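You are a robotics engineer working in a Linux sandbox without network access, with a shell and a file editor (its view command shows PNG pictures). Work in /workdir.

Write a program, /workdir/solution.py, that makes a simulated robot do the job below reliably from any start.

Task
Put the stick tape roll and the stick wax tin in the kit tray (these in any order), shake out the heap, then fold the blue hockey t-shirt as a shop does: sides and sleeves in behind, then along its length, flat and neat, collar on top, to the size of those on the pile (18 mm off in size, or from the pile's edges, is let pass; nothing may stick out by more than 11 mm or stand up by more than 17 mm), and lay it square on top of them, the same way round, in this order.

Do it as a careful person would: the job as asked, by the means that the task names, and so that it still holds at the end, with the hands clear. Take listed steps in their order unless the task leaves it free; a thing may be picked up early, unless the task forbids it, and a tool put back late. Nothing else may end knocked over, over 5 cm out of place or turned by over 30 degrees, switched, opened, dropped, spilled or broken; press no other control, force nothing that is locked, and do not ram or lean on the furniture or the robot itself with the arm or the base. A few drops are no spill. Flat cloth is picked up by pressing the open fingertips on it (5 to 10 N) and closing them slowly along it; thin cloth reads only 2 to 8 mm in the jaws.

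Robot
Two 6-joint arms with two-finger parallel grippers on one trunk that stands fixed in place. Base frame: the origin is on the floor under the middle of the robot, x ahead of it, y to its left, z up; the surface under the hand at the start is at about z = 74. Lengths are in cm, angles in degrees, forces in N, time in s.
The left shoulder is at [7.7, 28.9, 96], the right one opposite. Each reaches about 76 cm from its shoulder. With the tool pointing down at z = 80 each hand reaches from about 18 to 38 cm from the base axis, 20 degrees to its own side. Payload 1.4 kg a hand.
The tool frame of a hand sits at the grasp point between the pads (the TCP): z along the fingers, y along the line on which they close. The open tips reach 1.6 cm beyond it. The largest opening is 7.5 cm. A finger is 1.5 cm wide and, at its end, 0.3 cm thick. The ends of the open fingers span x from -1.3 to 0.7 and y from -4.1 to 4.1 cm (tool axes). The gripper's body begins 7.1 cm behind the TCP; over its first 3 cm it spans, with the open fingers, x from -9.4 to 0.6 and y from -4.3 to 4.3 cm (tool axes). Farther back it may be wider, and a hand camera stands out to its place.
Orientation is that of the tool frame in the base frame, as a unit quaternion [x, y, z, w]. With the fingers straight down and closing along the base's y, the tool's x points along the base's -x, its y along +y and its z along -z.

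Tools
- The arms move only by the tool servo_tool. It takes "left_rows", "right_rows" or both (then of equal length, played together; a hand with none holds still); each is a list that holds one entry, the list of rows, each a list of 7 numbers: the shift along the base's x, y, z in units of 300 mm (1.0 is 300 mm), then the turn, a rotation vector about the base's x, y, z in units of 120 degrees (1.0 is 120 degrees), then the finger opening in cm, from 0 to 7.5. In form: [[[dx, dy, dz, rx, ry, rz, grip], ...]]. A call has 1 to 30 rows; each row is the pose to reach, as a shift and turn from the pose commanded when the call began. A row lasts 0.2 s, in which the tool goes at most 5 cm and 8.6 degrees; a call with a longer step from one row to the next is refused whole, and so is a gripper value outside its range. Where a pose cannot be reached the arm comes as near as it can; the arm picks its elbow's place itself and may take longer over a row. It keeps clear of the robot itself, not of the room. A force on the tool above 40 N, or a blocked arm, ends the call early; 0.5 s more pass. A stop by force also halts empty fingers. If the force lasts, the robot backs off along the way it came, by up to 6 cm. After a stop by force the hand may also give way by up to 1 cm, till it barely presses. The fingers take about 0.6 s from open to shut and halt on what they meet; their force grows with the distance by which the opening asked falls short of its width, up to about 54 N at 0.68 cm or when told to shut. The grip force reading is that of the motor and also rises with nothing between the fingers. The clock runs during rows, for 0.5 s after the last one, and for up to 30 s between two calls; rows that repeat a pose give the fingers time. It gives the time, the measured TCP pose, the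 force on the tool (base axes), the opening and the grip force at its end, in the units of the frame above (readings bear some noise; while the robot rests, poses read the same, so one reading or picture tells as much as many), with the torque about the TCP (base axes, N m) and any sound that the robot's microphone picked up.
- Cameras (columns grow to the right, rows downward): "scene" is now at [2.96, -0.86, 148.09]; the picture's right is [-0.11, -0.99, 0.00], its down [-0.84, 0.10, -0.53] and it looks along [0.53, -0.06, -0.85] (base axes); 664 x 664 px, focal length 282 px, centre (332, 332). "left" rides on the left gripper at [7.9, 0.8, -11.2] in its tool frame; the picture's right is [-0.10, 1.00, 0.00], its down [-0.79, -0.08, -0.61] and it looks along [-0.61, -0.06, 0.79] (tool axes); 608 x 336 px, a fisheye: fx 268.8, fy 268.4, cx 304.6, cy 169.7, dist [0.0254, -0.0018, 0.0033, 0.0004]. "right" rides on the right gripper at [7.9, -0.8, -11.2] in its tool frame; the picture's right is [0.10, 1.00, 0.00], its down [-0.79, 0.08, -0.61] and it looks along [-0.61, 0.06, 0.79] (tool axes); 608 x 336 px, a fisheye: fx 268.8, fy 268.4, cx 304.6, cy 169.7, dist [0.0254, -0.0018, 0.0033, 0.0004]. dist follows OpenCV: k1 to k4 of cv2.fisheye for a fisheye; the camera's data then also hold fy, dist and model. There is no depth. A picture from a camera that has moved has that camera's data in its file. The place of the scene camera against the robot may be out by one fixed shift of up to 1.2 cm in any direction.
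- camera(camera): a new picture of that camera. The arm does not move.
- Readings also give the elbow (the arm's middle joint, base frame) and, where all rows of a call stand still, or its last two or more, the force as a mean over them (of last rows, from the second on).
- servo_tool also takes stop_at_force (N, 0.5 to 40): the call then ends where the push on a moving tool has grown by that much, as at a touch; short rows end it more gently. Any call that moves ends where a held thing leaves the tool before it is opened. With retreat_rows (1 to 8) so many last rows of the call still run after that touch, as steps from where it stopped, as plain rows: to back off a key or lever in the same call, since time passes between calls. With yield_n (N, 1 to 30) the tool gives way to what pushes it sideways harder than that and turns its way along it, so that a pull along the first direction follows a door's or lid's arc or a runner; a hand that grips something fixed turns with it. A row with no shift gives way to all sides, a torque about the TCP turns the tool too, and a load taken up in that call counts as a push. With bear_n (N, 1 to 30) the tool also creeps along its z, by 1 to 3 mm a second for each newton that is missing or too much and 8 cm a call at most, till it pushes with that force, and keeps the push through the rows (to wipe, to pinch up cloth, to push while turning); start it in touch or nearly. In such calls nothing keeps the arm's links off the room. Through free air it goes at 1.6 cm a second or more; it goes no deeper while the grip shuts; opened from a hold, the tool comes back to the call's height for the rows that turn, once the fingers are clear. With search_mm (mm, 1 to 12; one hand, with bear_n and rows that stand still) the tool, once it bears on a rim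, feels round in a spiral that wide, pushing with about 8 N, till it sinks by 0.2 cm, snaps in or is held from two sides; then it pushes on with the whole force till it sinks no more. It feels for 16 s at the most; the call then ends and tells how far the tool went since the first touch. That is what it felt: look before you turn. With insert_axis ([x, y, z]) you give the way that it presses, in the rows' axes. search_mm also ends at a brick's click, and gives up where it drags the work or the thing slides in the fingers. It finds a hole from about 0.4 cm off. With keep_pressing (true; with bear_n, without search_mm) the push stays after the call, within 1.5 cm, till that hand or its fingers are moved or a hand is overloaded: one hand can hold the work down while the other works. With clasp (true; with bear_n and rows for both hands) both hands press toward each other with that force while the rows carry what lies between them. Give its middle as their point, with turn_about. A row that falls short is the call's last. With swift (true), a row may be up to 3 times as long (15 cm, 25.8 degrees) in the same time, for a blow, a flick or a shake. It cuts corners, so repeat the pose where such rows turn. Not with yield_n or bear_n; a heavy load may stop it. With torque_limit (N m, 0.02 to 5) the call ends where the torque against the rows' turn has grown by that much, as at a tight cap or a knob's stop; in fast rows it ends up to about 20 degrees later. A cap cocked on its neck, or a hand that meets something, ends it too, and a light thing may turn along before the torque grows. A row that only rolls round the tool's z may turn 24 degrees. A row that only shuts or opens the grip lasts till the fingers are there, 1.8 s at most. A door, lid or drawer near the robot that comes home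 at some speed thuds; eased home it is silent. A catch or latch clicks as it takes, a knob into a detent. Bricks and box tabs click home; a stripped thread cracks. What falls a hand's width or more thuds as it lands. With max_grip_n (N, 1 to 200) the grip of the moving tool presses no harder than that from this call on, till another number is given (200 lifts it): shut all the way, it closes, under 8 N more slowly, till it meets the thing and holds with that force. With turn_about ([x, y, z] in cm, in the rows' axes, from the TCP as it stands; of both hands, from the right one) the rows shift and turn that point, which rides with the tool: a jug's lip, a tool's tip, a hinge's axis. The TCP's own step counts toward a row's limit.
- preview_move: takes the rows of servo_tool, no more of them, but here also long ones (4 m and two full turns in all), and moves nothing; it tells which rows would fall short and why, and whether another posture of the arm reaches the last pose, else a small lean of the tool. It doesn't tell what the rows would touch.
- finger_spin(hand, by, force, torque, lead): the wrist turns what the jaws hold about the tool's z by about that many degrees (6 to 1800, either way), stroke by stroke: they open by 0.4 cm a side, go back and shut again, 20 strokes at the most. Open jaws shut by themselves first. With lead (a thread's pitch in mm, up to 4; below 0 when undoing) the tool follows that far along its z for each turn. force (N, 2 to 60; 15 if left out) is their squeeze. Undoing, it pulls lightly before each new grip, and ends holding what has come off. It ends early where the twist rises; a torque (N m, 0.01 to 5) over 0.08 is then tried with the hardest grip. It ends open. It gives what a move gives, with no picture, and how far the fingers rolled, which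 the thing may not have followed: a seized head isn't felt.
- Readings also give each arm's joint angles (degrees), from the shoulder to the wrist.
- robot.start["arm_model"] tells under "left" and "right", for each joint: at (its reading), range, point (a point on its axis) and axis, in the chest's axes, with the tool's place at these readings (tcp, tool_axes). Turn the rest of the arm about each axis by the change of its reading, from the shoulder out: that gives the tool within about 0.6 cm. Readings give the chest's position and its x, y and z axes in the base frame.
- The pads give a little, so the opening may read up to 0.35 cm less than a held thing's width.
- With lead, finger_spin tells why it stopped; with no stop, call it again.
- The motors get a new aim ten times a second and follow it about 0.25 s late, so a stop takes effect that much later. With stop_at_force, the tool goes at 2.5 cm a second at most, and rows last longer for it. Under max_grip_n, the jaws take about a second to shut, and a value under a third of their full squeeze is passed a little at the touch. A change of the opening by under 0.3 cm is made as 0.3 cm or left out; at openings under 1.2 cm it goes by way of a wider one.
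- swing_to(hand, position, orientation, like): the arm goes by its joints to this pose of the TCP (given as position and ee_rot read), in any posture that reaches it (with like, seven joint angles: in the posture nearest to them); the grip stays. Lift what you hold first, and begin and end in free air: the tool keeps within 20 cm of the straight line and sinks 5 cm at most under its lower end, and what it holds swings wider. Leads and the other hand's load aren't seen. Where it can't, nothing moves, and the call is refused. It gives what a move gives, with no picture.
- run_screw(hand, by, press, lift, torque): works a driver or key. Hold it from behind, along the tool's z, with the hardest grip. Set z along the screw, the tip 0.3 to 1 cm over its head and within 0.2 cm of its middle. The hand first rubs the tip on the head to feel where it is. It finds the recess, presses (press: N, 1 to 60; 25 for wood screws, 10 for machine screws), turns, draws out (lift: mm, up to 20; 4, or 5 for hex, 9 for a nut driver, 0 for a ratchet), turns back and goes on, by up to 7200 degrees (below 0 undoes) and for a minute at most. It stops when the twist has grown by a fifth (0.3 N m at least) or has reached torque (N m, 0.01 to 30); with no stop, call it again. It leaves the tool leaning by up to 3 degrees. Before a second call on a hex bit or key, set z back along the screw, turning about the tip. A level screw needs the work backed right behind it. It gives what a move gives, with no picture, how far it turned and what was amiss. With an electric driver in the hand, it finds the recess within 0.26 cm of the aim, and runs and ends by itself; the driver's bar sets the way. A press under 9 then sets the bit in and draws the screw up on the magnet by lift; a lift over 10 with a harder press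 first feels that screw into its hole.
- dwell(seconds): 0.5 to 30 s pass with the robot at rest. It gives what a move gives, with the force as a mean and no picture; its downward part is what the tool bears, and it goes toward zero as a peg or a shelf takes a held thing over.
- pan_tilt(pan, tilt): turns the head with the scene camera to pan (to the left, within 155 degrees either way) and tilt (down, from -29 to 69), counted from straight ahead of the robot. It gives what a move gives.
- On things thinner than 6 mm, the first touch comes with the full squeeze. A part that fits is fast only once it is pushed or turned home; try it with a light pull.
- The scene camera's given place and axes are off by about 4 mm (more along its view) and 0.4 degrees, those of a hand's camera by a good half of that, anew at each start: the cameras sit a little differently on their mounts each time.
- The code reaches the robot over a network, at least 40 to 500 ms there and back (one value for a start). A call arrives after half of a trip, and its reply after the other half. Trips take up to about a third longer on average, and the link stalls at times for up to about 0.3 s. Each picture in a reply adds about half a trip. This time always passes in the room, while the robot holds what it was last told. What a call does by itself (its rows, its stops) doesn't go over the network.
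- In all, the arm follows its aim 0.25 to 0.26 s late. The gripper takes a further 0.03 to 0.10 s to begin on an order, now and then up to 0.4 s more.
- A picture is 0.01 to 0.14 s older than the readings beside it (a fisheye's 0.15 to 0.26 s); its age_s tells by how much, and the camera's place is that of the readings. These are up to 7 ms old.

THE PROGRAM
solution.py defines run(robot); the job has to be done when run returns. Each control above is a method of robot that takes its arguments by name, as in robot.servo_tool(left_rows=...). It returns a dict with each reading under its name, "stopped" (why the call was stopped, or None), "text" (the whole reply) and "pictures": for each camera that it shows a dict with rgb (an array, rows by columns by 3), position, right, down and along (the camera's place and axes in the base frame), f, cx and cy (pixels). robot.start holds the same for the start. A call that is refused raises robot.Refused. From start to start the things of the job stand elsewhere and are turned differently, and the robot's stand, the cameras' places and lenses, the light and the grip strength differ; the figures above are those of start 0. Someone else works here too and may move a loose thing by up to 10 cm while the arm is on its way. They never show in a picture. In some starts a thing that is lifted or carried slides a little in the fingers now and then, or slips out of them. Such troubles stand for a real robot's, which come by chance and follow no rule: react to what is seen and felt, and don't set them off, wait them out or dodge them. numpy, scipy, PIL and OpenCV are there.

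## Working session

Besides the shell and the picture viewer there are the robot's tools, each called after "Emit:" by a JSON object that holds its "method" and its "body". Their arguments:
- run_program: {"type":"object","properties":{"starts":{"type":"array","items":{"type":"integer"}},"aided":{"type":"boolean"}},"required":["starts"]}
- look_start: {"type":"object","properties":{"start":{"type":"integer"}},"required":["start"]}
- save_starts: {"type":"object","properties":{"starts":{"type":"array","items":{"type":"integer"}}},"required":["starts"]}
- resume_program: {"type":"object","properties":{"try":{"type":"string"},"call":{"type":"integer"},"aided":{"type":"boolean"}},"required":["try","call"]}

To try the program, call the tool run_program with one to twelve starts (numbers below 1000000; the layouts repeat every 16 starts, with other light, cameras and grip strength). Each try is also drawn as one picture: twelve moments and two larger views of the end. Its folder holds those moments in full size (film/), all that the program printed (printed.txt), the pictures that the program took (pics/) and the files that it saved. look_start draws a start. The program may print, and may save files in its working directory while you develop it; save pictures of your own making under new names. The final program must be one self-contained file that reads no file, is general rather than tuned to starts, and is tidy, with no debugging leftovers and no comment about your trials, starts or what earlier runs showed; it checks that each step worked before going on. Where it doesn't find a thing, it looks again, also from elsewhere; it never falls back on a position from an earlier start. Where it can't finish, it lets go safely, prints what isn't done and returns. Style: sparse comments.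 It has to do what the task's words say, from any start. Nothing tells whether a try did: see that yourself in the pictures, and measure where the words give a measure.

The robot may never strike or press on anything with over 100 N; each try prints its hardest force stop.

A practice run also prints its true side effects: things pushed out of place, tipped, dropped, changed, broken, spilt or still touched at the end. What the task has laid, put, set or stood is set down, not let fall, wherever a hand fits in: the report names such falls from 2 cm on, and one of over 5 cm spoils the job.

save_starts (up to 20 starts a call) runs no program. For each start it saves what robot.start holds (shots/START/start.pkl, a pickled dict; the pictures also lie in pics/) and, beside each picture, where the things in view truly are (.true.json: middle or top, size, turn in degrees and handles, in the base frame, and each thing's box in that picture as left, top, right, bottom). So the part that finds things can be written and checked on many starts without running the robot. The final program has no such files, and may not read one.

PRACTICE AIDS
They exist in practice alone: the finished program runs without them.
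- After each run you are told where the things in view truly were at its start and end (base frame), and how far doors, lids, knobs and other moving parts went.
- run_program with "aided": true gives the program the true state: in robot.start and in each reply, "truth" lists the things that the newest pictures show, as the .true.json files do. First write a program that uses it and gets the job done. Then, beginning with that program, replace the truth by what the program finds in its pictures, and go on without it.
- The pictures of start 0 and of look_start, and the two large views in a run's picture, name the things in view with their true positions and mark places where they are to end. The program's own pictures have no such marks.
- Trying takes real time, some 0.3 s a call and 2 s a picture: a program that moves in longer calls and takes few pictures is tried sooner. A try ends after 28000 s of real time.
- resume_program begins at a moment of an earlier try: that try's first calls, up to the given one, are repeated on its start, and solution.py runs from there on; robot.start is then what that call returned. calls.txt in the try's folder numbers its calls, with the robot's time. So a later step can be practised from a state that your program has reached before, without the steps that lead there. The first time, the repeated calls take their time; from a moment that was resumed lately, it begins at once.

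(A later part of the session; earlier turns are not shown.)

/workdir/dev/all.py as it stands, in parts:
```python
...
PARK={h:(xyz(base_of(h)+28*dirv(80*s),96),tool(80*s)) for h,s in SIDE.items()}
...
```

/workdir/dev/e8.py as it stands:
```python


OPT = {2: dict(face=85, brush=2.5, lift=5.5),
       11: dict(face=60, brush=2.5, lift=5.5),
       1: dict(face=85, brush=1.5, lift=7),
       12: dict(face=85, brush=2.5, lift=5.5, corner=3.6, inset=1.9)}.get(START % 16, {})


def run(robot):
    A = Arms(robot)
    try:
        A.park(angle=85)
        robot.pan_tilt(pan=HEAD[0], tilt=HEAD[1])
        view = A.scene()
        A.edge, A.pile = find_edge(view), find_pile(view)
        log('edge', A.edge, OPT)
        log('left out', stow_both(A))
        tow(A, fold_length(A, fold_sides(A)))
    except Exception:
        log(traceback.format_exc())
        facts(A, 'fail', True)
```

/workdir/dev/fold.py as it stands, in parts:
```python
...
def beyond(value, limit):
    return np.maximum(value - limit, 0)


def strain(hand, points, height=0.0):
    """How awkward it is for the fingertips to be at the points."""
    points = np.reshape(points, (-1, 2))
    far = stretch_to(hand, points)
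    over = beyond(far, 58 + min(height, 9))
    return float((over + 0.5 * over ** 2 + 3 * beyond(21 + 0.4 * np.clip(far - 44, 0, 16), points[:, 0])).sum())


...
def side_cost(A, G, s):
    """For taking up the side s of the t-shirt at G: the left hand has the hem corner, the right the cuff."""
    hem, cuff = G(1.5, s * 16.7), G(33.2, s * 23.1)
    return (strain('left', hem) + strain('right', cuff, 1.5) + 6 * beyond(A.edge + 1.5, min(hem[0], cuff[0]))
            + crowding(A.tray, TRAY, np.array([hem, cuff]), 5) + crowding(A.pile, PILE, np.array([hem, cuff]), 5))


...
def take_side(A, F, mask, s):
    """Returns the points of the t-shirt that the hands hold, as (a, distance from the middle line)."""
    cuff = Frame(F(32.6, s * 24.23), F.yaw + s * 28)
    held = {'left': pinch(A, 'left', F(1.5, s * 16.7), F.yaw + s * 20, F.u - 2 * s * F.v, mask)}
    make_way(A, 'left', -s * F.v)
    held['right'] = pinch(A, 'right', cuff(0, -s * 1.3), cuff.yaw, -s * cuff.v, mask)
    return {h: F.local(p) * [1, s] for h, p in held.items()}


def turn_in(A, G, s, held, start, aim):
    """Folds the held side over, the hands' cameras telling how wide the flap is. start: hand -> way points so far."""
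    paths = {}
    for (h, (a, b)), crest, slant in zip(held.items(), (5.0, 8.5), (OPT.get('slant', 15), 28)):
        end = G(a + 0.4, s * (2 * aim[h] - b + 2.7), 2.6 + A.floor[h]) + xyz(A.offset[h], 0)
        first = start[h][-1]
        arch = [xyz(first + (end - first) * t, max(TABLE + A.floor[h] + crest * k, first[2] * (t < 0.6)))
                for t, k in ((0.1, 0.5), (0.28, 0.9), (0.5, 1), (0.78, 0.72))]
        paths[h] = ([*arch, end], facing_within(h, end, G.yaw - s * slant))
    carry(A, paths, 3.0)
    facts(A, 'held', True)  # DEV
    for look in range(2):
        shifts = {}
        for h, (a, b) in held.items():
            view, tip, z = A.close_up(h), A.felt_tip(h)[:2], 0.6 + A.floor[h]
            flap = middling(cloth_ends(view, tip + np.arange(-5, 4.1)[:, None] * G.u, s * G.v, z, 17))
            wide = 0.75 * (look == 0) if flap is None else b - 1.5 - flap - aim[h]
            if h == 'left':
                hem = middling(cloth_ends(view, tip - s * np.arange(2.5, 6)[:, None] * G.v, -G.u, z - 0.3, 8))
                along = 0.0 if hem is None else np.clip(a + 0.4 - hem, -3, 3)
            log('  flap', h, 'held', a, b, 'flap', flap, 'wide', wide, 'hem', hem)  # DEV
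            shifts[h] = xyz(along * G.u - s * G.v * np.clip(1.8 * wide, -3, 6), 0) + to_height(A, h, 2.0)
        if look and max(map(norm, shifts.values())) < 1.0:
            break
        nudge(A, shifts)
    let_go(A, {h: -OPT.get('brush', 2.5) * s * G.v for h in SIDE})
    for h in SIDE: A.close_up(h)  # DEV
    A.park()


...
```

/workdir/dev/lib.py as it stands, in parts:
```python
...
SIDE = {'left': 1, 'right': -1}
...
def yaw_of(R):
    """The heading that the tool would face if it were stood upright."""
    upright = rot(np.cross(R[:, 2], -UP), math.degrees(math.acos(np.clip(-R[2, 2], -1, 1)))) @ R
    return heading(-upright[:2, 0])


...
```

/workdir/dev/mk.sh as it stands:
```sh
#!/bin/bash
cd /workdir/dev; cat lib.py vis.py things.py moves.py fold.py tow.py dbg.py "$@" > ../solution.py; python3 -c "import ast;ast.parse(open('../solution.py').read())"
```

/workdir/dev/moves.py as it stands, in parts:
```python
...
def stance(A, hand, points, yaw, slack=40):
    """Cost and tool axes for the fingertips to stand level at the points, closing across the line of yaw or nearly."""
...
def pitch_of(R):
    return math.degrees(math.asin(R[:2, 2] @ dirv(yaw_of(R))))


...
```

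```bash
cd /workdir; cat dev/vis.py
```

```text
# ---------------------------------------------------------------- seeing

RES = 0.25
BOX = (8.0, 100.0, -110.0, 60.0)
GRID = np.stack(np.broadcast_arrays(np.arange(BOX[1], BOX[0], -RES)[:, None], np.arange(BOX[3], BOX[2], -RES)[None, :]), -1)
RING = dirv(np.arange(0, 360, 15))
FINGER = ((1.7, (-1.4, 0.6), (-0.25, 0.5)), (-4.5, (-5.5, 0.7), (-0.3, 2.2)), (-7.1, (-7.0, 0.7), (-0.3, 2.2)))


def to_cell(p):
    p = np.asarray(p, float)
    return np.stack([(BOX[3] - p[..., 1]) / RES, (BOX[1] - p[..., 0]) / RES], -1)


def to_base(c):
    c = np.asarray(c, float)
    return np.stack([BOX[1] - c[..., 1] * RES, BOX[3] - c[..., 0] * RES], -1)


def sample(img, uv, border=0):
    uv = np.asarray(uv, np.float32)
    flat = uv.reshape(-1, uv.shape[-2], 2)
    out = cv2.remap(img.astype(np.float32), flat[..., 0].copy(), flat[..., 1].copy(), cv2.INTER_LINEAR, borderValue=border)
    return out.reshape(uv.shape[:-1] + img.shape[2:])


def disc(r):
    return cv2.getStructuringElement(cv2.MORPH_ELLIPSE, (2 * r + 1, 2 * r + 1))


def grown(mask, r):
    return (cv2.dilate if r > 0 else cv2.erode)(mask.astype(np.uint8), disc(abs(r))) > 0


def closed(mask, r):
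    return grown(grown(mask, r), -r)


def opened(mask, r):
    return grown(grown(mask, -r), r)


def blobs(mask):
    n, labels, stats, _ = cv2.connectedComponentsWithStats(mask.astype(np.uint8))
    return [labels == i for i in sorted(range(1, n), key=lambda i: -stats[i, 4])[:12]]


def contours(mask):
    return cv2.findContours(mask.astype(np.uint8), cv2.RETR_EXTERNAL, cv2.CHAIN_APPROX_NONE)[0]


def filled(mask):
    return cv2.drawContours(np.zeros(mask.shape, np.uint8), contours(mask), -1, 1, -1) > 0


def area(mask):
    return float(mask.sum()) * RES ** 2


def outside_by(mask):
    """Distance of each cell from the mask's outline in cm, below 0 within it."""
    far = [cv2.distanceTransform(m.astype(np.uint8), cv2.DIST_L2, 5) for m in (~mask, mask)]
    return (far[0] - far[1] + mask - 0.5) * RES


class View:
    """A picture, its colours taken relative to the table's and sorted into the things of the job."""

    def __init__(self, pic, arms=None, fingers=None, white=None):
        self.pic = pic
        img = cv2.GaussianBlur(pic['rgb'].astype(np.float32), (0, 0), 0.7)
        hidden = self.behind_fingers(*fingers) if fingers else self.behind_arms(arms or {})
        top = sample(img * ~hidden[..., None], self.pixel(xyz(GRID[60:280:4, ::4], TABLE))).reshape(-1, 3)
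        pale = top[(top.min(1) > 0.62 * top.max(1)) & (top.max(1) > 70)]
        if len(pale) > 60:
            white = np.median(pale[pale.sum(1) >= np.percentile(pale.sum(1), 40)], axis=0)
        self.white = np.full(3, 180.0) if white is None else white
        self.colour = img / self.white.astype(np.float32)
        r, g, b = np.moveaxis(self.colour, -1, 0)
        hi, lo = self.colour.max(-1), self.colour.min(-1)
        self.masks = {
            'blue': (b > 1.5 * r + 0.02) & (b > 1.27 * g),
            'teal': (g > 1.08 * r + 0.06) & (b < 1.2 * g) & (b > 0.7 * g) & ~hidden,
            'yellow': (b < 0.55 * g) & (g > 0.62 * r) & (r > 0.45),
            'red': (r > 1.7 * g + 0.03) & (r > 1.7 * b),
            'dark': (hi < 0.45) & (b < 1.35 * r + 0.02) & (r < 1.7 * g + 0.03) & ~hidden,
            'pale': (lo > 0.55) & (lo > 0.78 * hi) & ~hidden,
            'seen': ~hidden}

    def pixel(self, P):
        pic = self.pic
        x, y, z = ((np.asarray(P, float) - pic['position']) @ pic[axis] for axis in ('right', 'down', 'along'))
        scale = 1 / np.maximum(z, 1.0)
        if pic.get('model') == 'fisheye':
            r = np.maximum(np.hypot(x, y), 1e-9)
            t = np.arctan2(r, z)
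            scale = t * (1 + sum(k * t ** (2 * i + 2) for i, k in enumerate(pic['dist']))) / r
        return np.stack([pic['cx'] + pic['f'] * x * scale, pic['cy'] + pic.get('fy', pic['f']) * y * scale], -1) - 0.5

    def covered(self, corners):
        out = np.zeros(self.pic['rgb'].shape[:2], np.uint8)
        return cv2.fillConvexPoly(out, cv2.convexHull(np.round(self.pixel(corners)).astype(np.int32)), 1) > 0

    def behind_arms(self, arms):
        out = np.zeros(self.pic['rgb'].shape[:2], bool)
        for hand, pose in arms.items():
            balls = []
            for centre, r in zip(skeleton(hand, *pose), np.minimum(GIRTH, 5.0) + 1.0):
                across = unit(np.cross(centre - self.pic['position'], self.pic['down']))
                balls.append(centre + r * RING @ [across, unit(np.cross(centre - self.pic['position'], across))])
            for i, j in ((0, 1), (1, 4), (10, 4), (4, 5), (5, 6), (6, 8), (6, 9)):
                out |= self.covered(np.concatenate([balls[i], balls[j]]))
        return out

    def behind_fingers(self, p, R, opening):
        body = [(x, y, z) for x, z in ((-9.4, -6.8), (0.8, -6.8), (0.8, -12.0)) for y in np.linspace(-5, 5, 7)]
        out = self.covered(p + np.array(body) @ R.T)
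        for s in (-1, 1):
            finger = [(x, s * (opening / 2 + t), z) for z, xs, ts in FINGER for x in xs for t in ts]
            out |= self.covered(p + np.array(finger) @ R.T)
        v, u = np.indices(out.shape)
        return out | (np.hypot(u - self.pic['cx'], v - self.pic['cy']) > 1.08 * self.pic['f'])

    def plan(self, name, z=TABLE):
        """A mask seen from above, for things at the height z."""
        return sample(self.masks[name], self.pixel(xyz(GRID, z))) > 0.5

    def cloth(self, height=0.6):
        parts = blobs(opened(self.plan('blue', TABLE + height), 1))
        if not parts or area(parts[0]) < 30:
            raise Trouble('the blue t-shirt is not in view')
        return filled(parts[0])

    def fit_solid(self, inside, shape, start, spread, outside=None):
        """Moves a convex solid, shape(parameters) -> corners, till its silhouette covers the inside pixels best."""
        gain = inside.astype(np.float32) - (self.masks['pale'] & ~inside if outside is None else outside)

        def silhouette(q):
            return cv2.convexHull(self.pixel(shape(q)).astype(np.float32))[:, 0]

        def score(q):
            hull = silhouette(q)
            lo = np.clip(np.floor(hull.min(0)).astype(int) - 1, 0, gain.shape[::-1])
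            hi = np.clip(np.ceil(hull.max(0)).astype(int) + 2, 0, gain.shape[::-1])
            if min(hi - lo) < 2:
                return -1e9
            m = np.zeros((hi - lo)[::-1] * 3, np.uint8)
            cv2.fillConvexPoly(m, np.round(((hull - lo) * 3 + 1) * 16).astype(np.int32), 255, shift=4)
            m = cv2.resize(m, None, fx=1 / 3, fy=1 / 3, interpolation=cv2.INTER_AREA)
            return float((m * gain[lo[1]:hi[1], lo[0]:hi[0]]).sum()) / 255

        q, best = climb(score, start, spread)
        return q, best / max(cv2.contourArea(silhouette(q)), 1.0)


ROUND = {'tape roll': ('dark', 5.7), 'wax tin': ('teal', 5.0)}
ROUND_TOP = TABLE + 2.5
TRAY = (18.0, 13.0)
PILE = (23.4, 20.4)
PILE_TOP = 4.1


def box_corners(F, size, heights):
    return np.array([F(a * size[0] / 2, b * size[1] / 2, h) for a in (-1, 1) for b in (-1, 1) for h in heights])


def distance_to_box(F, size, p):
    return norm(np.maximum(np.abs(F.local(p)) - np.array(size) / 2, 0))


def find_round(view, name, edge, near=None):
    colour, size = ROUND[name]
    heights = (ROUND_TOP - 0.8 if colour == 'teal' else TABLE, ROUND_TOP)
    mask = view.plan(colour, ROUND_TOP - 0.6) & (GRID[..., 0] > edge + 0.5)
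    if near is not None:
        mask &= norm(GRID - near) < 18

    def solid(q, extra=0.0):
        return np.concatenate([xyz(q + RING * (size / 2 + extra), z) for z in heights])

    found = []
    for m in blobs(opened(filled(closed(mask, 4)), 2)):
        if 0.3 < area(m) / (math.pi * size ** 2 / 4) < 4:
            inside = filled(closed(view.masks[colour] & view.covered(solid(GRID[m].mean(0), 3.0)), 3))
            q, cover = view.fit_solid(inside, solid, GRID[m].mean(0), (0.5, 0.5))
            around = inside[view.covered(solid(q, 2.0)) & ~view.covered(solid(q, 0.8))]
            found.append((cover - around.sum() / max(len(around), 1), tuple(q)))
    return np.array(max(found)[1]) if found and max(found)[0] > 0.45 else None


def find_tray(view, edge, near=None):
    mask = view.plan('yellow', TABLE + 2) & (GRID[..., 0] > edge)
    mask &= GRID[..., 1] < 45 if near is None else norm(GRID - near.o) < 24
    parts = [m for m in blobs(mask) if area(m) > 4]
    if sum(map(area, parts)) < 50:
        return None
    c = np.concatenate([GRID[m] for m in parts if norm(GRID[m].mean(0) - GRID[parts[0]].mean(0)) < 16]).mean(0)
    starts = [(*c, a) for a in range(0, 180, 30)] if near is None else [(*near.o, near.yaw), (*c, near.yaw)]
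    fits = [view.fit_solid(view.masks['yellow'], lambda q: box_corners(Frame(q, q[2]), TRAY, (0, 3.5)), s, (1.5, 1.5, 8))
            for s in starts]
    q = max(fits, key=lambda f: f[1])[0]
    return Frame(q, q[2])


def find_pile(view):
    """The middle of the top t-shirt, heading toward its collar: the print is widest at that end."""
    parts = blobs(opened(view.plan('red', TABLE + PILE_TOP), 2))
    if not parts or area(filled(parts[0])) < 300:
        return None
    top = filled(parts[0])
    corners = cv2.boxPoints(cv2.minAreaRect(GRID[top].astype(np.float32)))
    axes = [Frame(GRID[top].mean(0), heading(corners[1] - corners[0]) + k) for k in (0, 90, 180, 270)]
    motif = GRID[grown(top, -6) & ~view.plan('red', TABLE + PILE_TOP)]
    if len(motif) < 50:
        return None

    def widening(F):
        a, b = F.local(motif).T
        return np.corrcoef(a, np.abs(b - b.mean()))[0, 1] + a.mean() / 5

    F = max(axes, key=widening)
    inside = filled(view.masks['red'] & view.covered(box_corners(F, (30, 30), (0, PILE_TOP))))
    q, _ = view.fit_solid(inside, lambda q: box_corners(Frame(q, q[2]), PILE, (PILE_TOP - 1.5, PILE_TOP - 0.4)),
                          (*F.o, F.yaw), (0.6, 0.6, 3))
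    return Frame(q, wrap(q[2]))


def find_edge(view):
    """x of the table's front edge."""
    top = (view.plan('pale') | view.plan('blue'))[:, np.abs(GRID[0, :, 1] + 7) < 20].mean(1)
    return float(GRID[np.argmax((top < 0.3) & (GRID[:, 0, 0] < 40)), 0, 0]) + 1.0


HALF_SHIRT = np.array([(0, 18.25), (29.3, 18.2), (28, 21.8), (38.6, 27.4), (45.2, 14.8), (49.7, 5.7)])
SHIRT = np.concatenate([HALF_SHIRT, [(48.4, 0)], HALF_SHIRT[::-1] * [1, -1]])
MIDDLE = 24.8


def drawn(polygon):
    cells = np.round(to_cell(polygon) * 16).astype(np.int32)
    return cv2.fillPoly(np.zeros(GRID.shape[:2], np.uint8), [cells], 1, shift=4) > 0


def fit_shirt(mask, folded=0, near=None):
    """The frame at the middle of the hem, heading toward the collar, and the outlines' mean distance.

    folded names the side that is turned in: 1 for the left, -1 for the right."""
    field, centre = outside_by(mask), GRID[mask].mean(0)
    rim = through([*SHIRT, SHIRT[0]], 1.0) - [MIDDLE, 0]
    rim = rim[folded * rim[:, 1] < 7]

    def score(q):
        return -np.abs(sample(field, to_cell(Frame(q, q[2])(*rim.T)), 9)).mean()

    yaws = range(-180, 180, 10) if near is None else near + np.arange(-20, 21, 5)
    q, best = climb(score, max(((*(centre + 4 * folded * dirv(a + 90)), a) for a in yaws), key=score), (1, 1, 4))
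    return Frame(Frame(q, q[2])(-MIDDLE, 0), q[2]), -best


def print_area(view, mask, height=0.6):
    return area(grown(mask, -3) & ~view.plan('blue', TABLE + height) & view.plan('seen', TABLE + height))


def oblong(points, yaw):
    """The frame at the middle of the near end, the length, and the two sides' offsets at nine stations."""
    for _ in range(3):
        F = Frame(points.mean(0), yaw)
        a, b = F.local(points).T
        lo, hi = np.percentile(a, [1, 99])
        stations = lo + (hi - lo) * np.linspace(0.1, 0.9, 9)
        sides = np.array([np.percentile(b[np.argsort(np.abs(a - t))[:300]], [0, 100]) for t in stations])
        slope, mid = np.polyfit(stations, sides.mean(1), 1)
        yaw += math.degrees(math.atan(slope))
    lanes = mid + np.linspace(-0.4, 0.4, 9) * np.median(np.diff(sides))
    lo, hi = np.median([np.percentile(a[np.argsort(np.abs(b - t))[:400]], [0, 100]) for t in lanes], 0)
    return Frame(F(lo, mid), yaw), hi - lo, sides - mid


def cloth_ends(view, starts, way, height, far):
    """How far the cloth goes from each start along the direction way; nan where its outline is not in view."""
    out = np.arange(-4, far, 0.1)
    uv = view.pixel(xyz(starts[:, None] + out[:, None] * way, TABLE + height))
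    blue, seen = (sample(view.masks[name], uv) > 0.5 for name in ('blue', 'seen'))
    ends = len(out) - np.argmax(blue[:, ::-1], 1)
    return np.array([out[i] if 5 < i < len(out) - 6 and row[i - 3:i + 6].all() else np.nan for i, row in zip(ends, seen)])


def middling(values, least=2):
    values = values[~np.isnan(values)]
    return float(np.median(values)) if len(values) >= least else None


def fit_packet(view, guess, size, ground):
    """The middle of the folded t-shirt, which lies over the heights ground(points)."""
    rim = through(np.array([(1, 1), (1, -1), (-1, -1), (-1, 1), (1, 1)]) * np.array(size) / 2, 3.0)

    def solid(q):
        points = Frame(q, q[2])(*rim.T)
        return np.concatenate([xyz(points, TABLE + ground(points) + h) for h in (0.7, 1.6)])

    inside = filled(view.masks['blue'])
    q, cover = max((view.fit_solid(inside, solid, (*guess.o, guess.yaw + d), (1.5, 1.5, 5), ~inside & view.masks['seen'])
                    for d in (-12, 0, 12)), key=lambda f: f[1])
    return Frame(q, q[2]), cover


def shift_of_outline(view, mask, at, guess, height):
    """How far the hand's camera sees the cloth's outline near at from where the mask has it, and the misfit."""
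    blue = view.plan('blue', TABLE + height)
    rim = GRID[blue & ~grown(blue, -1) & grown(view.plan('seen', TABLE + height), -2) & grown(opened(~blue, 3), 2)]
    rim = rim[norm(rim - at - guess) < 13]
    if len(rim) < 20:
        return guess, 9.0
    field, weight = outside_by(mask), np.exp(-norm(rim - at - guess) ** 2 / 60)

    def misfit(q):
        moved = Frame(at, q[2])(*((rim - at - q[:2]) * (1 + q[3])).T)
        return float(np.minimum(np.abs(sample(field, to_cell(moved), 9) + RES / 2), 1.5) @ weight / weight.sum())

    def score(q):
        return -misfit(q) - 0.01 * norm(q[:2] - guess) ** 2 - 0.003 * q[2] ** 2 - 10 * q[3] ** 2

    q, _ = max((climb(score, (*(guess + d), 0, 0), (0.5, 0.5, 2, 0.03), 4) for d in (0, *RING[::4] * 1.6)), key=lambda f: f[1])
    return q[:2], misfit(q)
```

```bash
cd /workdir; cat dev/things.py dev/mock.py dev/lg.sh dev/show.py dev/util.py dev/all.py
```

```text
# ---------------------------------------------------------------- tape roll and wax tin

GRASP_Z = TABLE + 2.3
HEAD = (-18, 55)


def look_for(A, find):
    """find(view) in the usual view, then with the arms farther off, then with the head turned."""
    A.park()
    found = find(A.scene())
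    if found is None:
        A.park(angle=85)
        for pan, tilt in (HEAD, (15, 50), (-45, 50), (0, 69), (-15, 35)):
            A.robot.pan_tilt(pan=pan, tilt=tilt)
            found = find(A.scene())
            if found is not None:
                break
        A.robot.pan_tilt(pan=HEAD[0], tilt=HEAD[1])
    return found


def choose_slot(tray, hand, taken):
    """A place in the tray, in its own axes, that leaves room for the other thing."""
    slots = np.array([(a, b) for a in np.arange(-4, 4.1, 0.5) for b in np.arange(-1.6, 1.7, 0.8)])
    far = stretch_to(hand, tray(*slots.T))
    cost = 0.4 * np.maximum(far - 61, 0) ** 2 + np.abs(slots[:, 1]) + 1.5 * np.maximum(np.abs(slots[:, 0]) - 3.5, 0)
    others = slots if taken is None else tray.local(taken)[None]
    total = cost[:, None] + (cost if taken is None else 0) + 2.0 * np.maximum(7.2 - norm(slots[:, None] - others), 0) ** 2
    i, j = np.unravel_index(total.argmin(), total.shape)
    return slots[j if taken is None and far[j] > far[i] else i]


def holding_point(p, R, z):
    return xyz(p - 0.6 * R[:2, 2] + 0.3 * R[:2, 0], z)


def plan_carry(hand, p, target, obstacles):
    """Cost and tool axes for taking a round thing at p and for setting it down, still level, at target."""
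    room, options = outside_by(obstacles), []
    for pitch in range(0, 46, 5):
        puts = [(tip, tool(radial(hand, target), pitch + tip)) for tip in (0, 5, 10, 15) if pitch + tip <= 50]
        puts = [(tip, R) for tip, R in puts if min(margin(hand, holding_point(target, R, GRASP_Z + h), R) for h in (0.5, 5)) >= 3]
        for off in range(-75, 76, 15) if puts else ():
            take = tool(radial(hand, p) + off, pitch)
            at = holding_point(p, take, GRASP_Z)
            if min(margin(hand, at + h * UP, take) for h in (0, 6)) >= 3:
                *fingers, camera = sample(room, to_cell([p + 4.2 * take[:2, 1], p - 4.2 * take[:2, 1], (at + take @ CAMERA)[:2]]), 9)
                cost = (0.1 * pitch + 0.6 * puts[0][0] + 0.03 * abs(off) + 4 * sum(max(2.0 - f, 0) for f in fingers)
                        + 0.15 * max(pitch - 25, 0) * max(4.0 - max(camera, 0), 0))
                options.append((cost, take, puts[0][1]))
    return min(options, key=lambda o: o[0], default=None)


def take_round(A, hand, name, p, take):
    A.travel({hand: (holding_point(p + A.offset[hand], take, GRASP_Z + 5.5), take, 7.5)}, clear=TABLE + 14)
    for look in range(4):
        A.last = A.robot.dwell(seconds=0.5)
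        seen = find_round(A.close_up(hand), name, A.edge - 1, p)
        if seen is None or norm(seen - p) > 3.2:
            raise Trouble(f'the {name} is not where it was')
        miss = holding_point(seen, take, GRASP_Z + 3.0) - A.pos(hand)
        log('  seen', seen - p, 'miss', miss)  # DEV
        if look and abs(miss @ take[:, 1]) < 0.4 and norm(miss) < 1.0:
            break
        A.move(hand, A.cmd[hand][0] + miss, n=3)
    A.offset[hand] = seen - p
    A.move(hand, A.cmd[hand][0] + miss - 3.0 * UP, n=4, stop_at_force=14)
    if A.pos(hand)[2] > GRASP_Z + 1.2:
        raise Trouble(f'a finger came down on the {name}')
    A.move(hand, grip=0, max_grip_n=36)
    state(A, hand, 'gripped')  # DEV
    if abs(A.width(hand) - ROUND[name][1]) > 0.8:
        raise Trouble(f'the {name} is not in the fingers')


def put_round(A, hand, name, slot, take, put):
    size, level = ROUND[name][1], A.pos(hand)[2]
    for _ in range(3):
        over = holding_point(A.tray(*slot) + A.offset[hand], put, level + 5.5)
        A.travel({hand: (over, leaned(hand, over, put), 0)}, clear=level + 5.5)
        seen = find_tray(A.scene(), A.edge, A.tray)
        log('  tray', A.tray.o, A.tray.yaw, seen and (seen.o, seen.yaw))  # DEV
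        if seen is not None and norm(seen(*slot) - A.tray(*slot)) < 1.5:
            break
        A.tray = look_for(A, lambda view: find_tray(view, A.edge)) or A.tray
        slot = slot if norm(A.tray(*slot) - over[:2]) < norm(A.tray(*-slot) - over[:2]) else -slot
        put = rot(UP, radial(hand, A.tray(*slot)) - yaw_of(put)) @ put
    rest = level + 0.5 + 2.5 * abs(take[2, 2] - put[2, 2])
    for share in (1, 0.4):
        if abs(A.width(hand) - size) > 1.0:
            raise Trouble(f'the {name} slipped out')
        low = holding_point(A.tray(*slot * share) + A.offset[hand], put, rest) + A.cmd[hand][0] - A.pos(hand)
        put = leaned(hand, low + 4.5 * UP, put, 1.0)
        A.move(hand, low + 4.5 * UP, put, n=2)
        A.move(hand, low, n=5, stop_at_force=10)
        state(A, hand, 'put')  # DEV
        if A.pos(hand)[2] < rest + 1.2:
            break
        A.move(hand, xyz(A.cmd[hand][0], rest + 4.5), n=2)
    else:
        raise Trouble(f'the {name} does not go down in the tray')
    A.move(hand, grip=min(size + 1.0, 7.5), max_grip_n=200)
    over = A.cmd[hand][0] + 8 * UP - 2 * xyz(put[:, 2], 0)
    A.move(hand, over, leaned(hand, over, put), n=4)


def stow(A, name, p, taken):
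    view = A.scene()
    obstacles = (view.plan('blue') | view.plan('yellow', TABLE + 2) | view.plan('teal', ROUND_TOP)
                 | view.plan('dark', ROUND_TOP - 1) & (GRID[..., 0] > A.edge))
    obstacles &= norm(GRID - p) > ROUND[name][1] / 2 + 1.2
    options = []
    for hand in SIDE:
        slot = choose_slot(A.tray, hand, taken)
        plan = plan_carry(hand, p, A.tray(*slot), obstacles)
        options += [(*plan, hand, slot)] if plan else []
    if not options:
        raise Trouble(f'no arm reaches both the {name} and the tray')
    _, take, put, hand, slot = min(options, key=lambda o: o[0])
    log(name, hand, p, slot, 'take', take[:, 2], 'put', put[:, 2])  # DEV
    try:
        take_round(A, hand, name, p, take)
        put_round(A, hand, name, slot, take, put)
    except Trouble:
        if A.grip[hand] == 0:
            if A.width(hand) > 2:
                A.travel({hand: (holding_point(p + A.offset[hand], take, GRASP_Z + 1.5), take, 0)}, clear=GRASP_Z + 5.5)
                A.move(hand, xyz(A.cmd[hand][0], GRASP_Z), n=3, stop_at_force=10)
            A.move(hand, grip=7.5, max_grip_n=200)
        raise


def stow_both(A):
    """Returns the names of the things that are not seen in the tray."""
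    for attempt in range(9):
        A.tray = look_for(A, lambda view: find_tray(view, A.edge))
        places = {name: look_for(A, lambda view: find_round(view, name, A.edge)) for name in ROUND}
        places = {name: p for name, p in places.items() if p is not None and A.tray}
        inside = {name: p for name, p in places.items() if distance_to_box(A.tray, np.subtract(TRAY, ROUND[name][1]), p) < 0.5}
        left = [name for name in places if name not in inside]
        log('things', A.tray and A.tray.o, places)  # DEV
        if len(inside) == len(ROUND) or attempt == 8 or (attempt > 1 and not left):
            return [name for name in ROUND if name not in inside]
        try:
            if left:
                name = left[attempt % len(left)]
                stow(A, name, places[name], next(iter(inside.values()), None))
        except Trouble as trouble:
            print('Trying again:', trouble)
            log('TROUBLE', trouble)  # DEV
"""Rough stand-in: one-layer PBD cloth without self contact, drawn into synthetic pictures."""
exec(open('/workdir/dev/all.py').read().replace("__name__='lib'","_main=__name__; __name__='lib'"))
import pickle, runpy, shutil
from matplotlib_free import inside_poly
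class Refused(Exception): pass
H=2.0
def mesh():
    rim=through([*SHIRT,SHIRT[0]],0.1); idx={}; P=[]; tris=[]; quads=[]
    def pt(i,j):
        if (i,j) not in idx:
            p=np.array([i*H,j*H*1.014])
            if not inside_poly(p,SHIRT): p=rim[norm(rim-p).argmin()]
            idx[i,j]=len(P); P.append(p)
        return idx[i,j]
    for i in range(26):
        for j in range(-15,15):
            if inside_poly(np.array([(i+.5)*H,(j+.5)*H*1.014]),SHIRT):
                q=[pt(i,j),pt(i+1,j),pt(i+1,j+1),pt(i,j+1)]; quads.append(q); tris+=[q[:3],[q[0],q[2],q[3]]]
    E={}
    for q in quads:
        for k in range(4): E[tuple(sorted((q[k],q[(k+1)%4])))]=(1,0.6)
        E[tuple(sorted((q[0],q[2])))]=(0.6,0.1); E[tuple(sorted((q[1],q[3])))]=(0.6,0.1)
    for (i,j),k in idx.items():
        for o in ((i+2,j),(i,j+2)):
            if o in idx and ((i+o[0])//2,(j+o[1])//2) in idx: E[k,idx[o]]=(0.5,0.002)
    P=np.array(P); cols=[]
    for (a,b),k in E.items():
        for used,l in cols:
            if a not in used and b not in used: break
        else: used,l=set(),[]; cols.append((used,l))
        used|={a,b}; l.append((a,b,norm(P[a]-P[b]),*k))
    return P,np.array(tris),[(c[:,0].astype(int),c[:,1].astype(int),c[:,2],c[:,3]/2,c[:,4]/2) for c in (np.array(l) for _,l in cols)]
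UV,TRI,COLS=mesh()
tc=UV[TRI].mean(1); PRINT=((abs(tc[:,0]-37.5)<1.6)&(abs(tc[:,1])<6))|((abs(tc[:,0]-32)<4)&(abs(tc[:,1])<1.5))
MARK=[norm(UV-p).argmin() for p in ((0,-18.25),(0,18.25),(38.6,27.4),(38.6,-27.4),(48.4,0))]
class Mock:
    Refused=Refused
    def __init__(s,i):
        s.rng=np.random.default_rng(i); s.start=pickle.load(open(f'/workdir/shots/{i%16}/start.pkl','rb')); s.t=0; s.n=0
        s.st={h:[np.array(s.start[h+'_position']),Rot.from_quat(s.start[h+'_ee_rot']).as_matrix(),7.5] for h in SIDE}
        s.cam=parked(i); V=View(s.cam,arms=PARK); s.E=find_edge(V)-1; s.pile=find_pile(V); s.tray=find_tray(V,s.E)
        m=V.cloth(0.4); F,r=fit_shirt(m); s.hold={}; s.force={h:0 for h in SIDE}
        s.shift=np.r_[s.rng.normal(0,0.6,2),0]
        s.X=F(*UV.T,0.2); s.V=0*s.X; s.order=np.zeros(len(UV)); s.awake=0
        if r>1:
            c=GRID[m].mean(0); X=np.c_[UV-[25,0],0*UV[:,0]]@Rot.random(random_state=i).as_matrix().T
            s.X=X*0.0+xyz(c,TABLE+30)+X; k=s.rng.integers(len(UV)); s.hold['x']=([k],np.zeros((1,3)))
            for z in [*[135]*8,*np.linspace(135,76,25)]: s.awake=2; s.step({'x':xyz(c+s.rng.normal(0,1.2,2),z)})
            del s.hold['x']; s.awake=4
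            for _ in range(4): s.step({})
    def step(s,tips):
        if s.hold: s.awake=3
        if s.awake<=0: return
        s.awake-=1; N=50; dt=0.2/N; X,V=s.X,s.V
        goals=[(np.array(ix),X[ix].copy(),tips[h]+off) for h,(ix,off) in s.hold.items()]
        w=np.ones(len(X))
        for ix,_,_ in goals: w[ix]=0
        W=[(w[a]/np.maximum(w[a]+w[b],1)*2,w[b]/np.maximum(w[a]+w[b],1)*2) for a,b,*_ in COLS]
        for k in range(N):
            V[:,2]-=500*dt; X0=X; X=X+V*dt
            for ix,a,b in goals: X[ix]=a+(b-a)*(k+1)/N
            for (a,b,L,ks,kc),(wa,wb) in zip(COLS,W):
                d=X[b]-X[a]; n=np.sqrt((d*d).sum(1))+1e-9; e=1-L/n; e*=np.where(e>0,ks,kc)
                X[a]+=d*(e*wa)[:,None]; X[b]-=d*(e*wb)[:,None]
            l=np.abs(s.pile.local(X)); g=TABLE+0.2+PILE_TOP*np.clip(np.minimum(PILE[0]/2+1-l[:,0],PILE[1]/2+1-l[:,1])/1.0,0,1)
            pen=np.where((X[:,0]>s.E)&(X0[:,2]>TABLE-0.5),g-X[:,2],0).clip(0)*w
            X[:,2]+=pen; d=X[:,:2]-X0[:,:2]; X[:,:2]-=d*np.minimum(1,0.45*np.minimum(pen,0.05)/(norm(d)+1e-9))[:,None]
            side=(X[:,0]>s.E)&(X0[:,2]<=TABLE-0.5)&(X[:,2]<TABLE)&(X[:,2]>TABLE-4); X[side,0]=s.E
            X[:,2]=X[:,2].clip(0); V=(X-X0)/dt*0.97; V[:,2]=np.where(pen>0.05,0,V[:,2])
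        s.X,s.V=X,V; up=X[:,2]>g+1.2; s.order[up]=s.t+X[up,2]*0.01
    def rep(s,stopped=None):
        X=s.X.round(1); r={'stopped':stopped,'clock':s.t,'pictures':{},'text':'','truth':[dict(name='blue',own_corners=X[MARK[:4]].tolist(),neck=X[MARK[4]].tolist(),top_z=X[:,2].max())]}
        for h,(p,R,g) in s.st.items():
            r[h+'_position']=p.round(2).tolist(); r[h+'_ee_rot']=Rot.from_matrix(R).as_quat().tolist(); r[h+'_width']=g if g>0 else 0.3*(h in s.hold); r[h+'_ft_force']=[0,0,s.force[h]]; r[h+'_grasp_force']=50 if g==0 else 0
        return r
    def servo_tool(s,**k):
        hs=[h for h in SIDE if h+'_rows' in k]; n=len(k[hs[0]+'_rows'][0]); assert 1<=n<=30; m=3 if k.get('swift') else 1
        base={h:list(s.st[h]) for h in hs}
        for h in hs:
            s.force[h]=k.get('bear_n',0)
            if k.get('bear_n',0)>1:
                p,R,_=base[h]; tip=p+TIP*R[:,2]; z=TABLE+0.3+PILE_TOP*(distance_to_box(s.pile,PILE,tip)==0); s.st[h][0]=base[h][0]=p+(-UP*(tip[2]-z) if 'insert_axis' in k else R[:,2]*(tip[2]-z)/-R[2,2])
        for j in range(n):
            for h in hs:
                r=k[h+'_rows'][0][j]; p0,R0,_=base[h]; pp,RR,g=s.st[h]
                p=p0+np.array(r[:3])*30; R=Rot.from_rotvec(np.radians(np.array(r[3:6])*120)).as_matrix()@R0
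                assert norm(p-pp)<=5*m and np.degrees(norm(turn_between(RR,R)))<=8.6*m
                q=ik(h,p,R)[0]; dq=np.abs(q-ik(h,pp,RR)[0]).max()
                if margin(h,p,R)<-1 or dq>35*m: print(f'  t={s.t:.0f} {h} row {j}/{n} margin {margin(h,p,R):.1f} p',p,'q',q.round(),'dq',round(dq))
                cam=p+R@CAMERA
                if cam[0]>s.E and cam[2]<TABLE+2.5+3.5*(distance_to_box(s.tray,TRAY,cam)<2)+4*(distance_to_box(s.pile,PILE,cam)<2): print(f'  t={s.t:.0f} {h} camera low',cam)
                s.st[h]=[p,R,r[6]]; tip=pp+TIP*RR[:,2]
                if r[6]==0 and g>0:
                    d=(s.X-tip)@RR; ix=np.where((abs(d[:,0])<1.3)&(abs(d[:,1])<2.0)&(abs(s.X[:,2]-tip[2])<3))[0]
                    if len(ix): s.hold[h]=(ix,(s.X[ix]-tip)*[0.6,0.6,0])
                elif r[6]>0 and 'bear_n' in k and norm((p-pp)[:2])>0.2 and h not in s.hold:
                    ix=np.arange(len(s.X)) if len(hs)==1 else np.where(norm((s.X-tip)[:,:2])<6)[0]; s.hold[h]=(ix,s.X[ix]-tip)
                elif r[6]>0 and 'bear_n' not in k: s.hold.pop(h,None)
            gap=gap_between(*[s.st[h] for h in SIDE])
            if gap<1: print(f'  t={s.t:.0f} arms gap {gap:.1f}',*[s.st[h][0] for h in SIDE])
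            s.t+=0.2; s.step({h:p+TIP*R[:,2] for h,(p,R,g) in s.st.items()})
            if 'stop_at_force' in k and len(s.hold)==2:
                a,b=(s.hold[h][0] for h in SIDE)
                if norm(s.X[a].mean(0)-s.X[b].mean(0))>1.04*norm(UV[a][:,None]-UV[b]).min()+1: return s.rep('force')
        for _ in range(3): s.t+=0.2; s.step({h:p+TIP*R[:,2] for h,(p,R,g) in s.st.items()})
        return s.rep()
    def dwell(s,seconds): s.t+=seconds; return s.rep()
    def pan_tilt(s,**k): return s.rep()
    def camera(s,camera):
        if camera=='scene': pic=dict(s.cam); true=dict(pic,position=pic['position']+s.shift)
        else:
            p,R,g=s.st[camera]; pic=dict(s.start['pictures'][camera]); p0,R0=hand_pose(pic,camera)
            pic.update({k:R@R0.T@pic[k] for k in ('right','down','along')},position=p+R@R0.T@(pic['position']-p0)); true=pic
        V=View.__new__(View); V.pic=true; img=np.full(pic['rgb'].shape,(70,55,45),np.uint8)
        def poly(P,c,step=None):
            P=through([*P,P[0]],step) if step else P
            cv2.fillPoly(img,[np.round(V.pixel(P)*8).astype(np.int32)],c,cv2.LINE_8,3)
        poly(np.array([(s.E,70,74),(110,70,74),(110,-120,74),(s.E,-120,74.)]),(200,200,196),2)
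        for F,size,hs,c in ((s.tray,TRAY,(0,3.5),(220,190,30)),(s.pile,PILE,(0,2),(110,110,115)),(s.pile,PILE,(2.5,3.8),(160,35,35))): img[V.covered(box_corners(F,size,hs))]=c
        for a,size in ((4,(3,12)),(-2,(9,3))): img[V.covered(box_corners(Frame(s.pile(a,0),s.pile.yaw),size,(4.1,4.1)))]=230
        T=s.X[TRI]; nrm=np.cross(T[:,1]-T[:,0],T[:,2]-T[:,0]); front=(nrm*(true['position']-T[:,0])).sum(1)<0; o=s.order[TRI].mean(1)
        rank=o.argsort().argsort()/len(o); px=np.round(V.pixel(T)*8).astype(np.int32)
        for i in np.argsort(o+1e3*np.maximum(T[:,:,2].mean(1)-80,0)):
            if T[i,0,2]>TABLE-0.5 or T[i,0,0]<s.E: cv2.fillConvexPoly(img,px[i],(225,225,225) if front[i] and PRINT[i] else tuple(int(c*(0.85+0.25*front[i]+0.1*rank[i])) for c in (60,100,170)),cv2.LINE_8,3)
        img[V.behind_arms({h:s.st[h][:2] for h in SIDE}) if camera=='scene' else grown(V.behind_fingers(*s.st[camera])&(V.covered(np.array([p+R@v for v in ((-15,-9,2),(-15,9,2),(2,-9,2),(2,9,2),(-9,-9,-9),(-9,9,-9))]))),-3)]=60
        pic['rgb']=img; s.n+=1; f=f'pics/{s.n:03d}_{camera}'
        Image.fromarray(img).save(f+'.png'); json.dump({k:(v.tolist() if isinstance(v,np.ndarray) else v) for k,v in pic.items() if k!='rgb'},open(f+'.json','w'))
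        r=s.rep(); r['pictures']={camera:pic}; return r
if _main=='__main__':
    for i in map(int,sys.argv[1:]):
        d=f'/workdir/runs/mock_start{i}'; shutil.rmtree(d,True); os.makedirs(d+'/pics'); os.chdir(d)
        g=runpy.run_path('/workdir/solution.py'); G=g['run'].__globals__; m=Mock(i)
        def things(A): A.tray=find_tray(A.scene(),A.edge); return []
        G['stow_both']=things; t=time.time(); g['run'](m); print('start',i,'time',round(m.t),'real',round(time.time()-t))
#!/bin/bash
# dev/lg.sh RUN pattern starts...
r=$1; pat=$2; shift; shift
for s in "$@"; do echo "== $s $(grep real= /workdir/runs/${r}_start$s/log.txt | tail -1 | grep -oE 't=[0-9.]+ real=[0-9]+')"; grep -E "$pat" /workdir/runs/${r}_start$s/log.txt | sed -E 's/pos \[.*\] cmd.*F/F/; s/ +/ /g; s/([0-9]\.[0-9]{2})[0-9]+/\1/g; s/out of reach, approached as far as the arm can//' | cut -c1-${W:-140}; done
import sys
exec(open('/workdir/dev/all.py').read())
from util import *
import os
cols=int(sys.argv[1]); ims=[];labs=[]
box=eval(os.environ.get('BOX','(15,85,-65,15)')); res=float(os.environ.get('RES',0.25)); skip=int(os.environ.get('SKIP',1)); only=os.environ.get('ONLY','')
w=int((box[3]-box[2])/res)
for d in sys.argv[2:]:
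    fs=[f for f in sorted(glob.glob(d+'/pics/*.png')) if '/000_' not in f and only in f.split('/')[-1]][skip:] if os.path.isdir(d) else [d]
    if 'PICK' in os.environ: fs=[fs[i] for i in eval(os.environ['PICK']) if -len(fs)<=i<len(fs)]
    for f in fs:
        p=load(f)
        if 'scene' in f and 'RAW' in os.environ:
            x0,y0,x1,y1=eval(os.environ['RAW']); im=cv2.resize(p['rgb'][y0:y1,x0:x1],(w,w*(y1-y0)//(x1-x0)),interpolation=cv2.INTER_CUBIC)
        else:
            im=plan_view(p,z=float(os.environ.get('Z',74.3)),box=box,res=res) if 'scene' in f else cv2.resize(p['rgb'],(w,w*336//608),interpolation=cv2.INTER_AREA)
        ims.append(im); labs.append(f.split('start')[-1].split('/')[0]+' '+f.split('/')[-1][:-4])
    while os.path.isdir(d) and len(ims)%cols and 'FLOW' not in os.environ: ims.append(np.zeros((2,2,3),np.uint8)); labs.append('')
sheet(ims,cols,'/workdir/v/a.png',labs)
import json, glob, sys, numpy as np, cv2
from PIL import Image
def load(path):
    d=json.load(open(path.replace('.png','.json')))
    d={k:(np.array(v) if isinstance(v,list) else v) for k,v in d.items()}
    d['rgb']=np.array(Image.open(path).convert('RGB'))
    return d
def sheet(ims, cols, path, labels=None, scale=1):
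    h=max(i.shape[0] for i in ims); w=max(i.shape[1] for i in ims)
    rows=(len(ims)+cols-1)//cols
    W=np.zeros((rows*h,cols*w,3),np.uint8)
    for k,i in enumerate(ims):
        i=np.ascontiguousarray(i).copy()
        if i.ndim==2: i=np.dstack([i]*3)
        if labels: cv2.putText(i,str(labels[k]),(4,16),0,0.55,(255,0,255),2)
        W[k//cols*h:k//cols*h+i.shape[0],k%cols*w:k%cols*w+i.shape[1]]=i
    if scale!=1: W=cv2.resize(W,None,fx=scale,fy=scale,interpolation=cv2.INTER_AREA if scale<1 else cv2.INTER_CUBIC)
    Image.fromarray(W).save(path)
import os,sys
sys.path.insert(0,'/workdir/dev')
from util import *
__name__='lib'
for _f in os.environ.get('MODS','lib vis dbg').split():
    exec(compile(open(f'/workdir/dev/{_f}.py').read(),_f+'.py','exec'))
def hand_pose(pic,side):
    """tool pose from the camera's"""
    s=1 if side=='left' else -1
    C=np.array([[-0.10*s,1,0],[-0.79,-0.08*s,-0.61],[-0.61,-0.06*s,0.79]]).T
    U,_,V=np.linalg.svd(C); C=U@V
    R=np.stack([pic['right'],pic['down'],pic['along']],1)@C.T
    return pic['position']-R@np.array([7.9,0.8*s,-11.2]),R
def truth0(i):
    return {t['name']:t for t in json.load(open(f'/workdir/shots/{i%16}/pics/000_scene.true.json'))['things']}
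def plan_view(pic, z=TABLE, box=(10, 100, -105, 55), res=0.2):
    xs = np.arange(box[1], box[0], -res); ys = np.arange(box[3], box[2], -res)
    P = np.stack(np.broadcast_arrays(xs[:, None], ys[None, :], np.float64(z)), -1)
    V=View.__new__(View); V.pic=pic
    uv = V.pixel(P).astype(np.float32)
    return cv2.remap(pic['rgb'], uv[..., 0], uv[..., 1], cv2.INTER_CUBIC)
np.set_printoptions(precision=1,suppress=True,linewidth=180)
PARK={h:(xyz(base_of(h)+28*dirv(80*s),96),tool(80*s)) for h,s in SIDE.items()}
def parked(i): return load(sorted(glob.glob(f'/workdir/runs/00[45]_start{i%16}/pics/*scene.png'))[-1])
```

```bash
cd /workdir; python3 - <<'E'
import re
f='dev/fold.py'; s=open(f).read()
s=s.replace("F.yaw + s * 20, F.u - 2 * s * F.v, mask)}","F.yaw + s * 25, F.u - 2 * s * F.v, mask, slack=50)}")
s=s.replace("return (strain('left', hem) + strain('right', cuff, 1.5)","return (strain('left', hem, -5) + strain('right', cuff, 1.5)")
s=s.replace("3 * beyond(21 + 0.4 * np.clip(far - 44, 0, 16), points[:, 0])","4 * beyond(22 + 0.4 * np.clip(far - 44, 0, 16), points[:, 0])")
s=s.replace("OPT.get('slant', 15)","OPT.get('slant', 20)")
open(f,'w').write(s)
E
dev/mk.sh e8.py; (python3 dev/mock.py 1 2 3 4 7 > /tmp/m1.txt 2>&1 &) ; python3 dev/mock.py 9 11 12 15 > /tmp/m2.txt 2>&1; sleep 45; cat /tmp/m1.txt /tmp/m2.txt | cut -c1-170 | head -70; W=170 dev/lg.sh mock '!|Error|Trouble|room|place|pull|HEM' 1 2 3 4 7 9 11 12 15
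```

```text
start 1 time 136 real 14
start 2 time 34 real 4
start 3 time 150 real 15
start 4 time 47 real 5
start 7 time 47 real 5
start 9 time 46 real 5
start 11 time 135 real 14
start 12 time 47 real 5
start 15 time 36 real 4
== 1 t=126.8 real=14
room [0. 0.] 0.0 0.0
place [29. -3.2] -19.0 25.62 (22, np.float64(10.14))
pull 24
pull 0
HEM draw 23 [26.7 -6.2] [24.1 -9.3] -13.5 span 8.64 
== 2 t=23.2 real=3
room [ 0. -3.] 2.86 1.2
place [23.2 -4. ] 4.0 10.35 (12, np.float64(1.79))
 raise Trouble('the cloth is out of reach')
<run_path>.Trouble: the cloth is out of reach
== 3 t=141.0 real=14
room [-1.1 -5. ] 9.33 2.18
place [23.8 -4. ] -4.0 15.9 (14, np.float64(2.53))
pull 16
pull 0
HEM draw 19 [25.8 -3.3] [24.9 -1.9] -5.15 span 9.26 
== 4 t=34.8 real=3
room [-2.2 -5.9] 17.7 2.53
place [24.5 -2.5] -2.0 12.2 (14, np.float64(2.1))
 raise Trouble('the cloth is out of reach')
<run_path>.Trouble: the cloth is out of reach
== 7 t=36.0 real=4
room [-2.3 -8.9] 42.53 6.07
place [24.8 -3. ] -1.0 12.54 (14, np.float64(2.45))
 raise Trouble('the cloth is out of reach')
<run_path>.Trouble: the cloth is out of reach
== 9 t=34.8 real=4
room [-2.5 -6.9] 23.98 3.35
place [24.8 -3. ] -2.0 12.29 (14, np.float64(2.15))
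 raise Trouble('the cloth is out of reach')
<run_path>.Trouble: the cloth is out of reach
== 11 t=127.4 real=14
room [-0.1 -3. ] 2.49 1.2
place [24.5 -2.5] -4.0 13.72 (14, np.float64(2.52))
pull 14
pull 0
HEM draw 18 [26.8 -6.2] [25.2 -8.3] -2.32 span 8.6 
== 12 t=35.0 real=4
room [-2.2 -5.9] 31.55 2.53
place [25.8 -6.5] -6.0 26.2 (18, np.float64(5.87))
 raise Trouble('the cloth is out of reach')
<run_path>.Trouble: the cloth is out of reach
== 15 t=22.8 real=3
room [0. 0.] 6.57 6.57
place [26.5 -5.5] -18.0 26.13 (22, np.float64(5.16))
 raise Trouble('the cloth is out of reach')
<run_path>.Trouble: the cloth is out of reach
```

```bash
cd /workdir; W=170 dev/lg.sh mock '.' 4 | tail -22; cat > /tmp/t.py <<'E'
import os
os.environ['MODS']='lib vis things moves fold tow dbg'
exec(open('/workdir/dev/all.py').read())
class A: offset={h:np.zeros(2) for h in SIDE}; tray=None; cmd=PARK
for x in (22,24,26,28,30,32):
    print(x,[ (lambda c,R: '   --    ' if R is None else '%4d,%3d '%(yaw_of(R),pitch_of(R)))(*stance(A,'left',np.array([x,y]),-25,50)) for y in range(-12,-30,-2)])
E
python3 /tmp/t.py
```

```text
 PTS shirt t=47 hR(22.7,-21.5,74.2) hL(26.6,-1.5,74.2) sL(60.7,-0.4,74.2) sR(59.9,-32.5,74.2) nk(70.9,-6.4,74.2) top 76.2
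FIT 1 [23.6 -3.7] -3.25 0.34
 first [ 7.2 8.6 8.4 8.7 9.4 10. 10.1 10.2 10. 9.8 10.1 10.9 11.4 12.1 12.1 9.7] {'left': np.float64(10.79), 'right': np.float64(9.79)}
Traceback (most recent call last):
 File "/workdir/solution.py", line 1360, in run
 tow(A, fold_length(A, fold_sides(A)))
 ~~~~~~~~~~^^^
 File "/workdir/solution.py", line 1167, in fold_sides
 fold_side(A, F, mask, -1, second_aim(view, F, 1))
 ~~~~~~~~~^^^^^^^^^^^^^^^^^^^^^^^^^^^^^^^^^^^^^^^^
 File "/workdir/solution.py", line 1132, in fold_side
 held = take_side(A, F, mask, s)
 File "/workdir/solution.py", line 1094, in take_side
 held = {'left': pinch(A, 'left', F(1.5, s * 16.7), F.yaw + s * 25, F.u - 2 * s * F.v, mask, slack=50)}
 ~~~~~^^^^^^^^^^^^^^^^^^^^^^^^^^^^^^^^^^^^^^^^^^^^^^^^^^^^^^^^^^^^^^^^^^^^^^^^^^^^^^^^
 File "/workdir/solution.py", line 944, in pinch
 touch(A, hand, p, R, opening, mask, thick, 6 + miss)
 ~~~~~^^^^^^^^^^^^^^^^^^^^^^^^^^^^^^^^^^^^^^^^^^^^^^^
 File "/workdir/solution.py", line 913, in touch
 raise Trouble('the cloth is out of reach')
<run_path>.Trouble: the cloth is out of reach
 PTS fail t=47 hR(22.7,-21.5,74.2) hL(26.6,-1.5,74.2) sL(60.7,-0.4,74.2) sR(59.9,-32.5,74.2) nk(70.9,-6.4,74.2) top 76.2
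22 [' -25,  0 ', ' -25,  0 ', '  -5,  0 ', '  25,  0 ', '  25,  0 ', '   --    ', '   --    ', '   --    ', '   --    ']
24 [' -25,  0 ', ' -25,  0 ', ' -25,  6 ', '  -5,  6 ', '   --    ', '   --    ', '   --    ', '   --    ', '   --    ']
26 [' -25,  0 ', ' -25,  6 ', ' -25, 12 ', ' -25, 18 ', ' -34, 18 ', ' -55, 18 ', ' -75, 29 ', ' -75, 29 ', '   --    ']
28 [' -25,  6 ', ' -25,  6 ', ' -25, 12 ', ' -25, 18 ', ' -24, 24 ', ' -45, 24 ', ' -55, 29 ', ' -65, 33 ', ' -65, 37 ']
30 [' -25,  6 ', ' -25, 12 ', ' -25, 18 ', ' -25, 18 ', ' -24, 24 ', ' -24, 29 ', ' -34, 33 ', ' -45, 37 ', ' -55, 40 ']
32 [' -25,  6 ', ' -25, 12 ', ' -25, 18 ', ' -24, 24 ', ' -24, 29 ', ' -24, 33 ', ' -25, 37 ', ' -34, 40 ', ' -45, 43 ']
```

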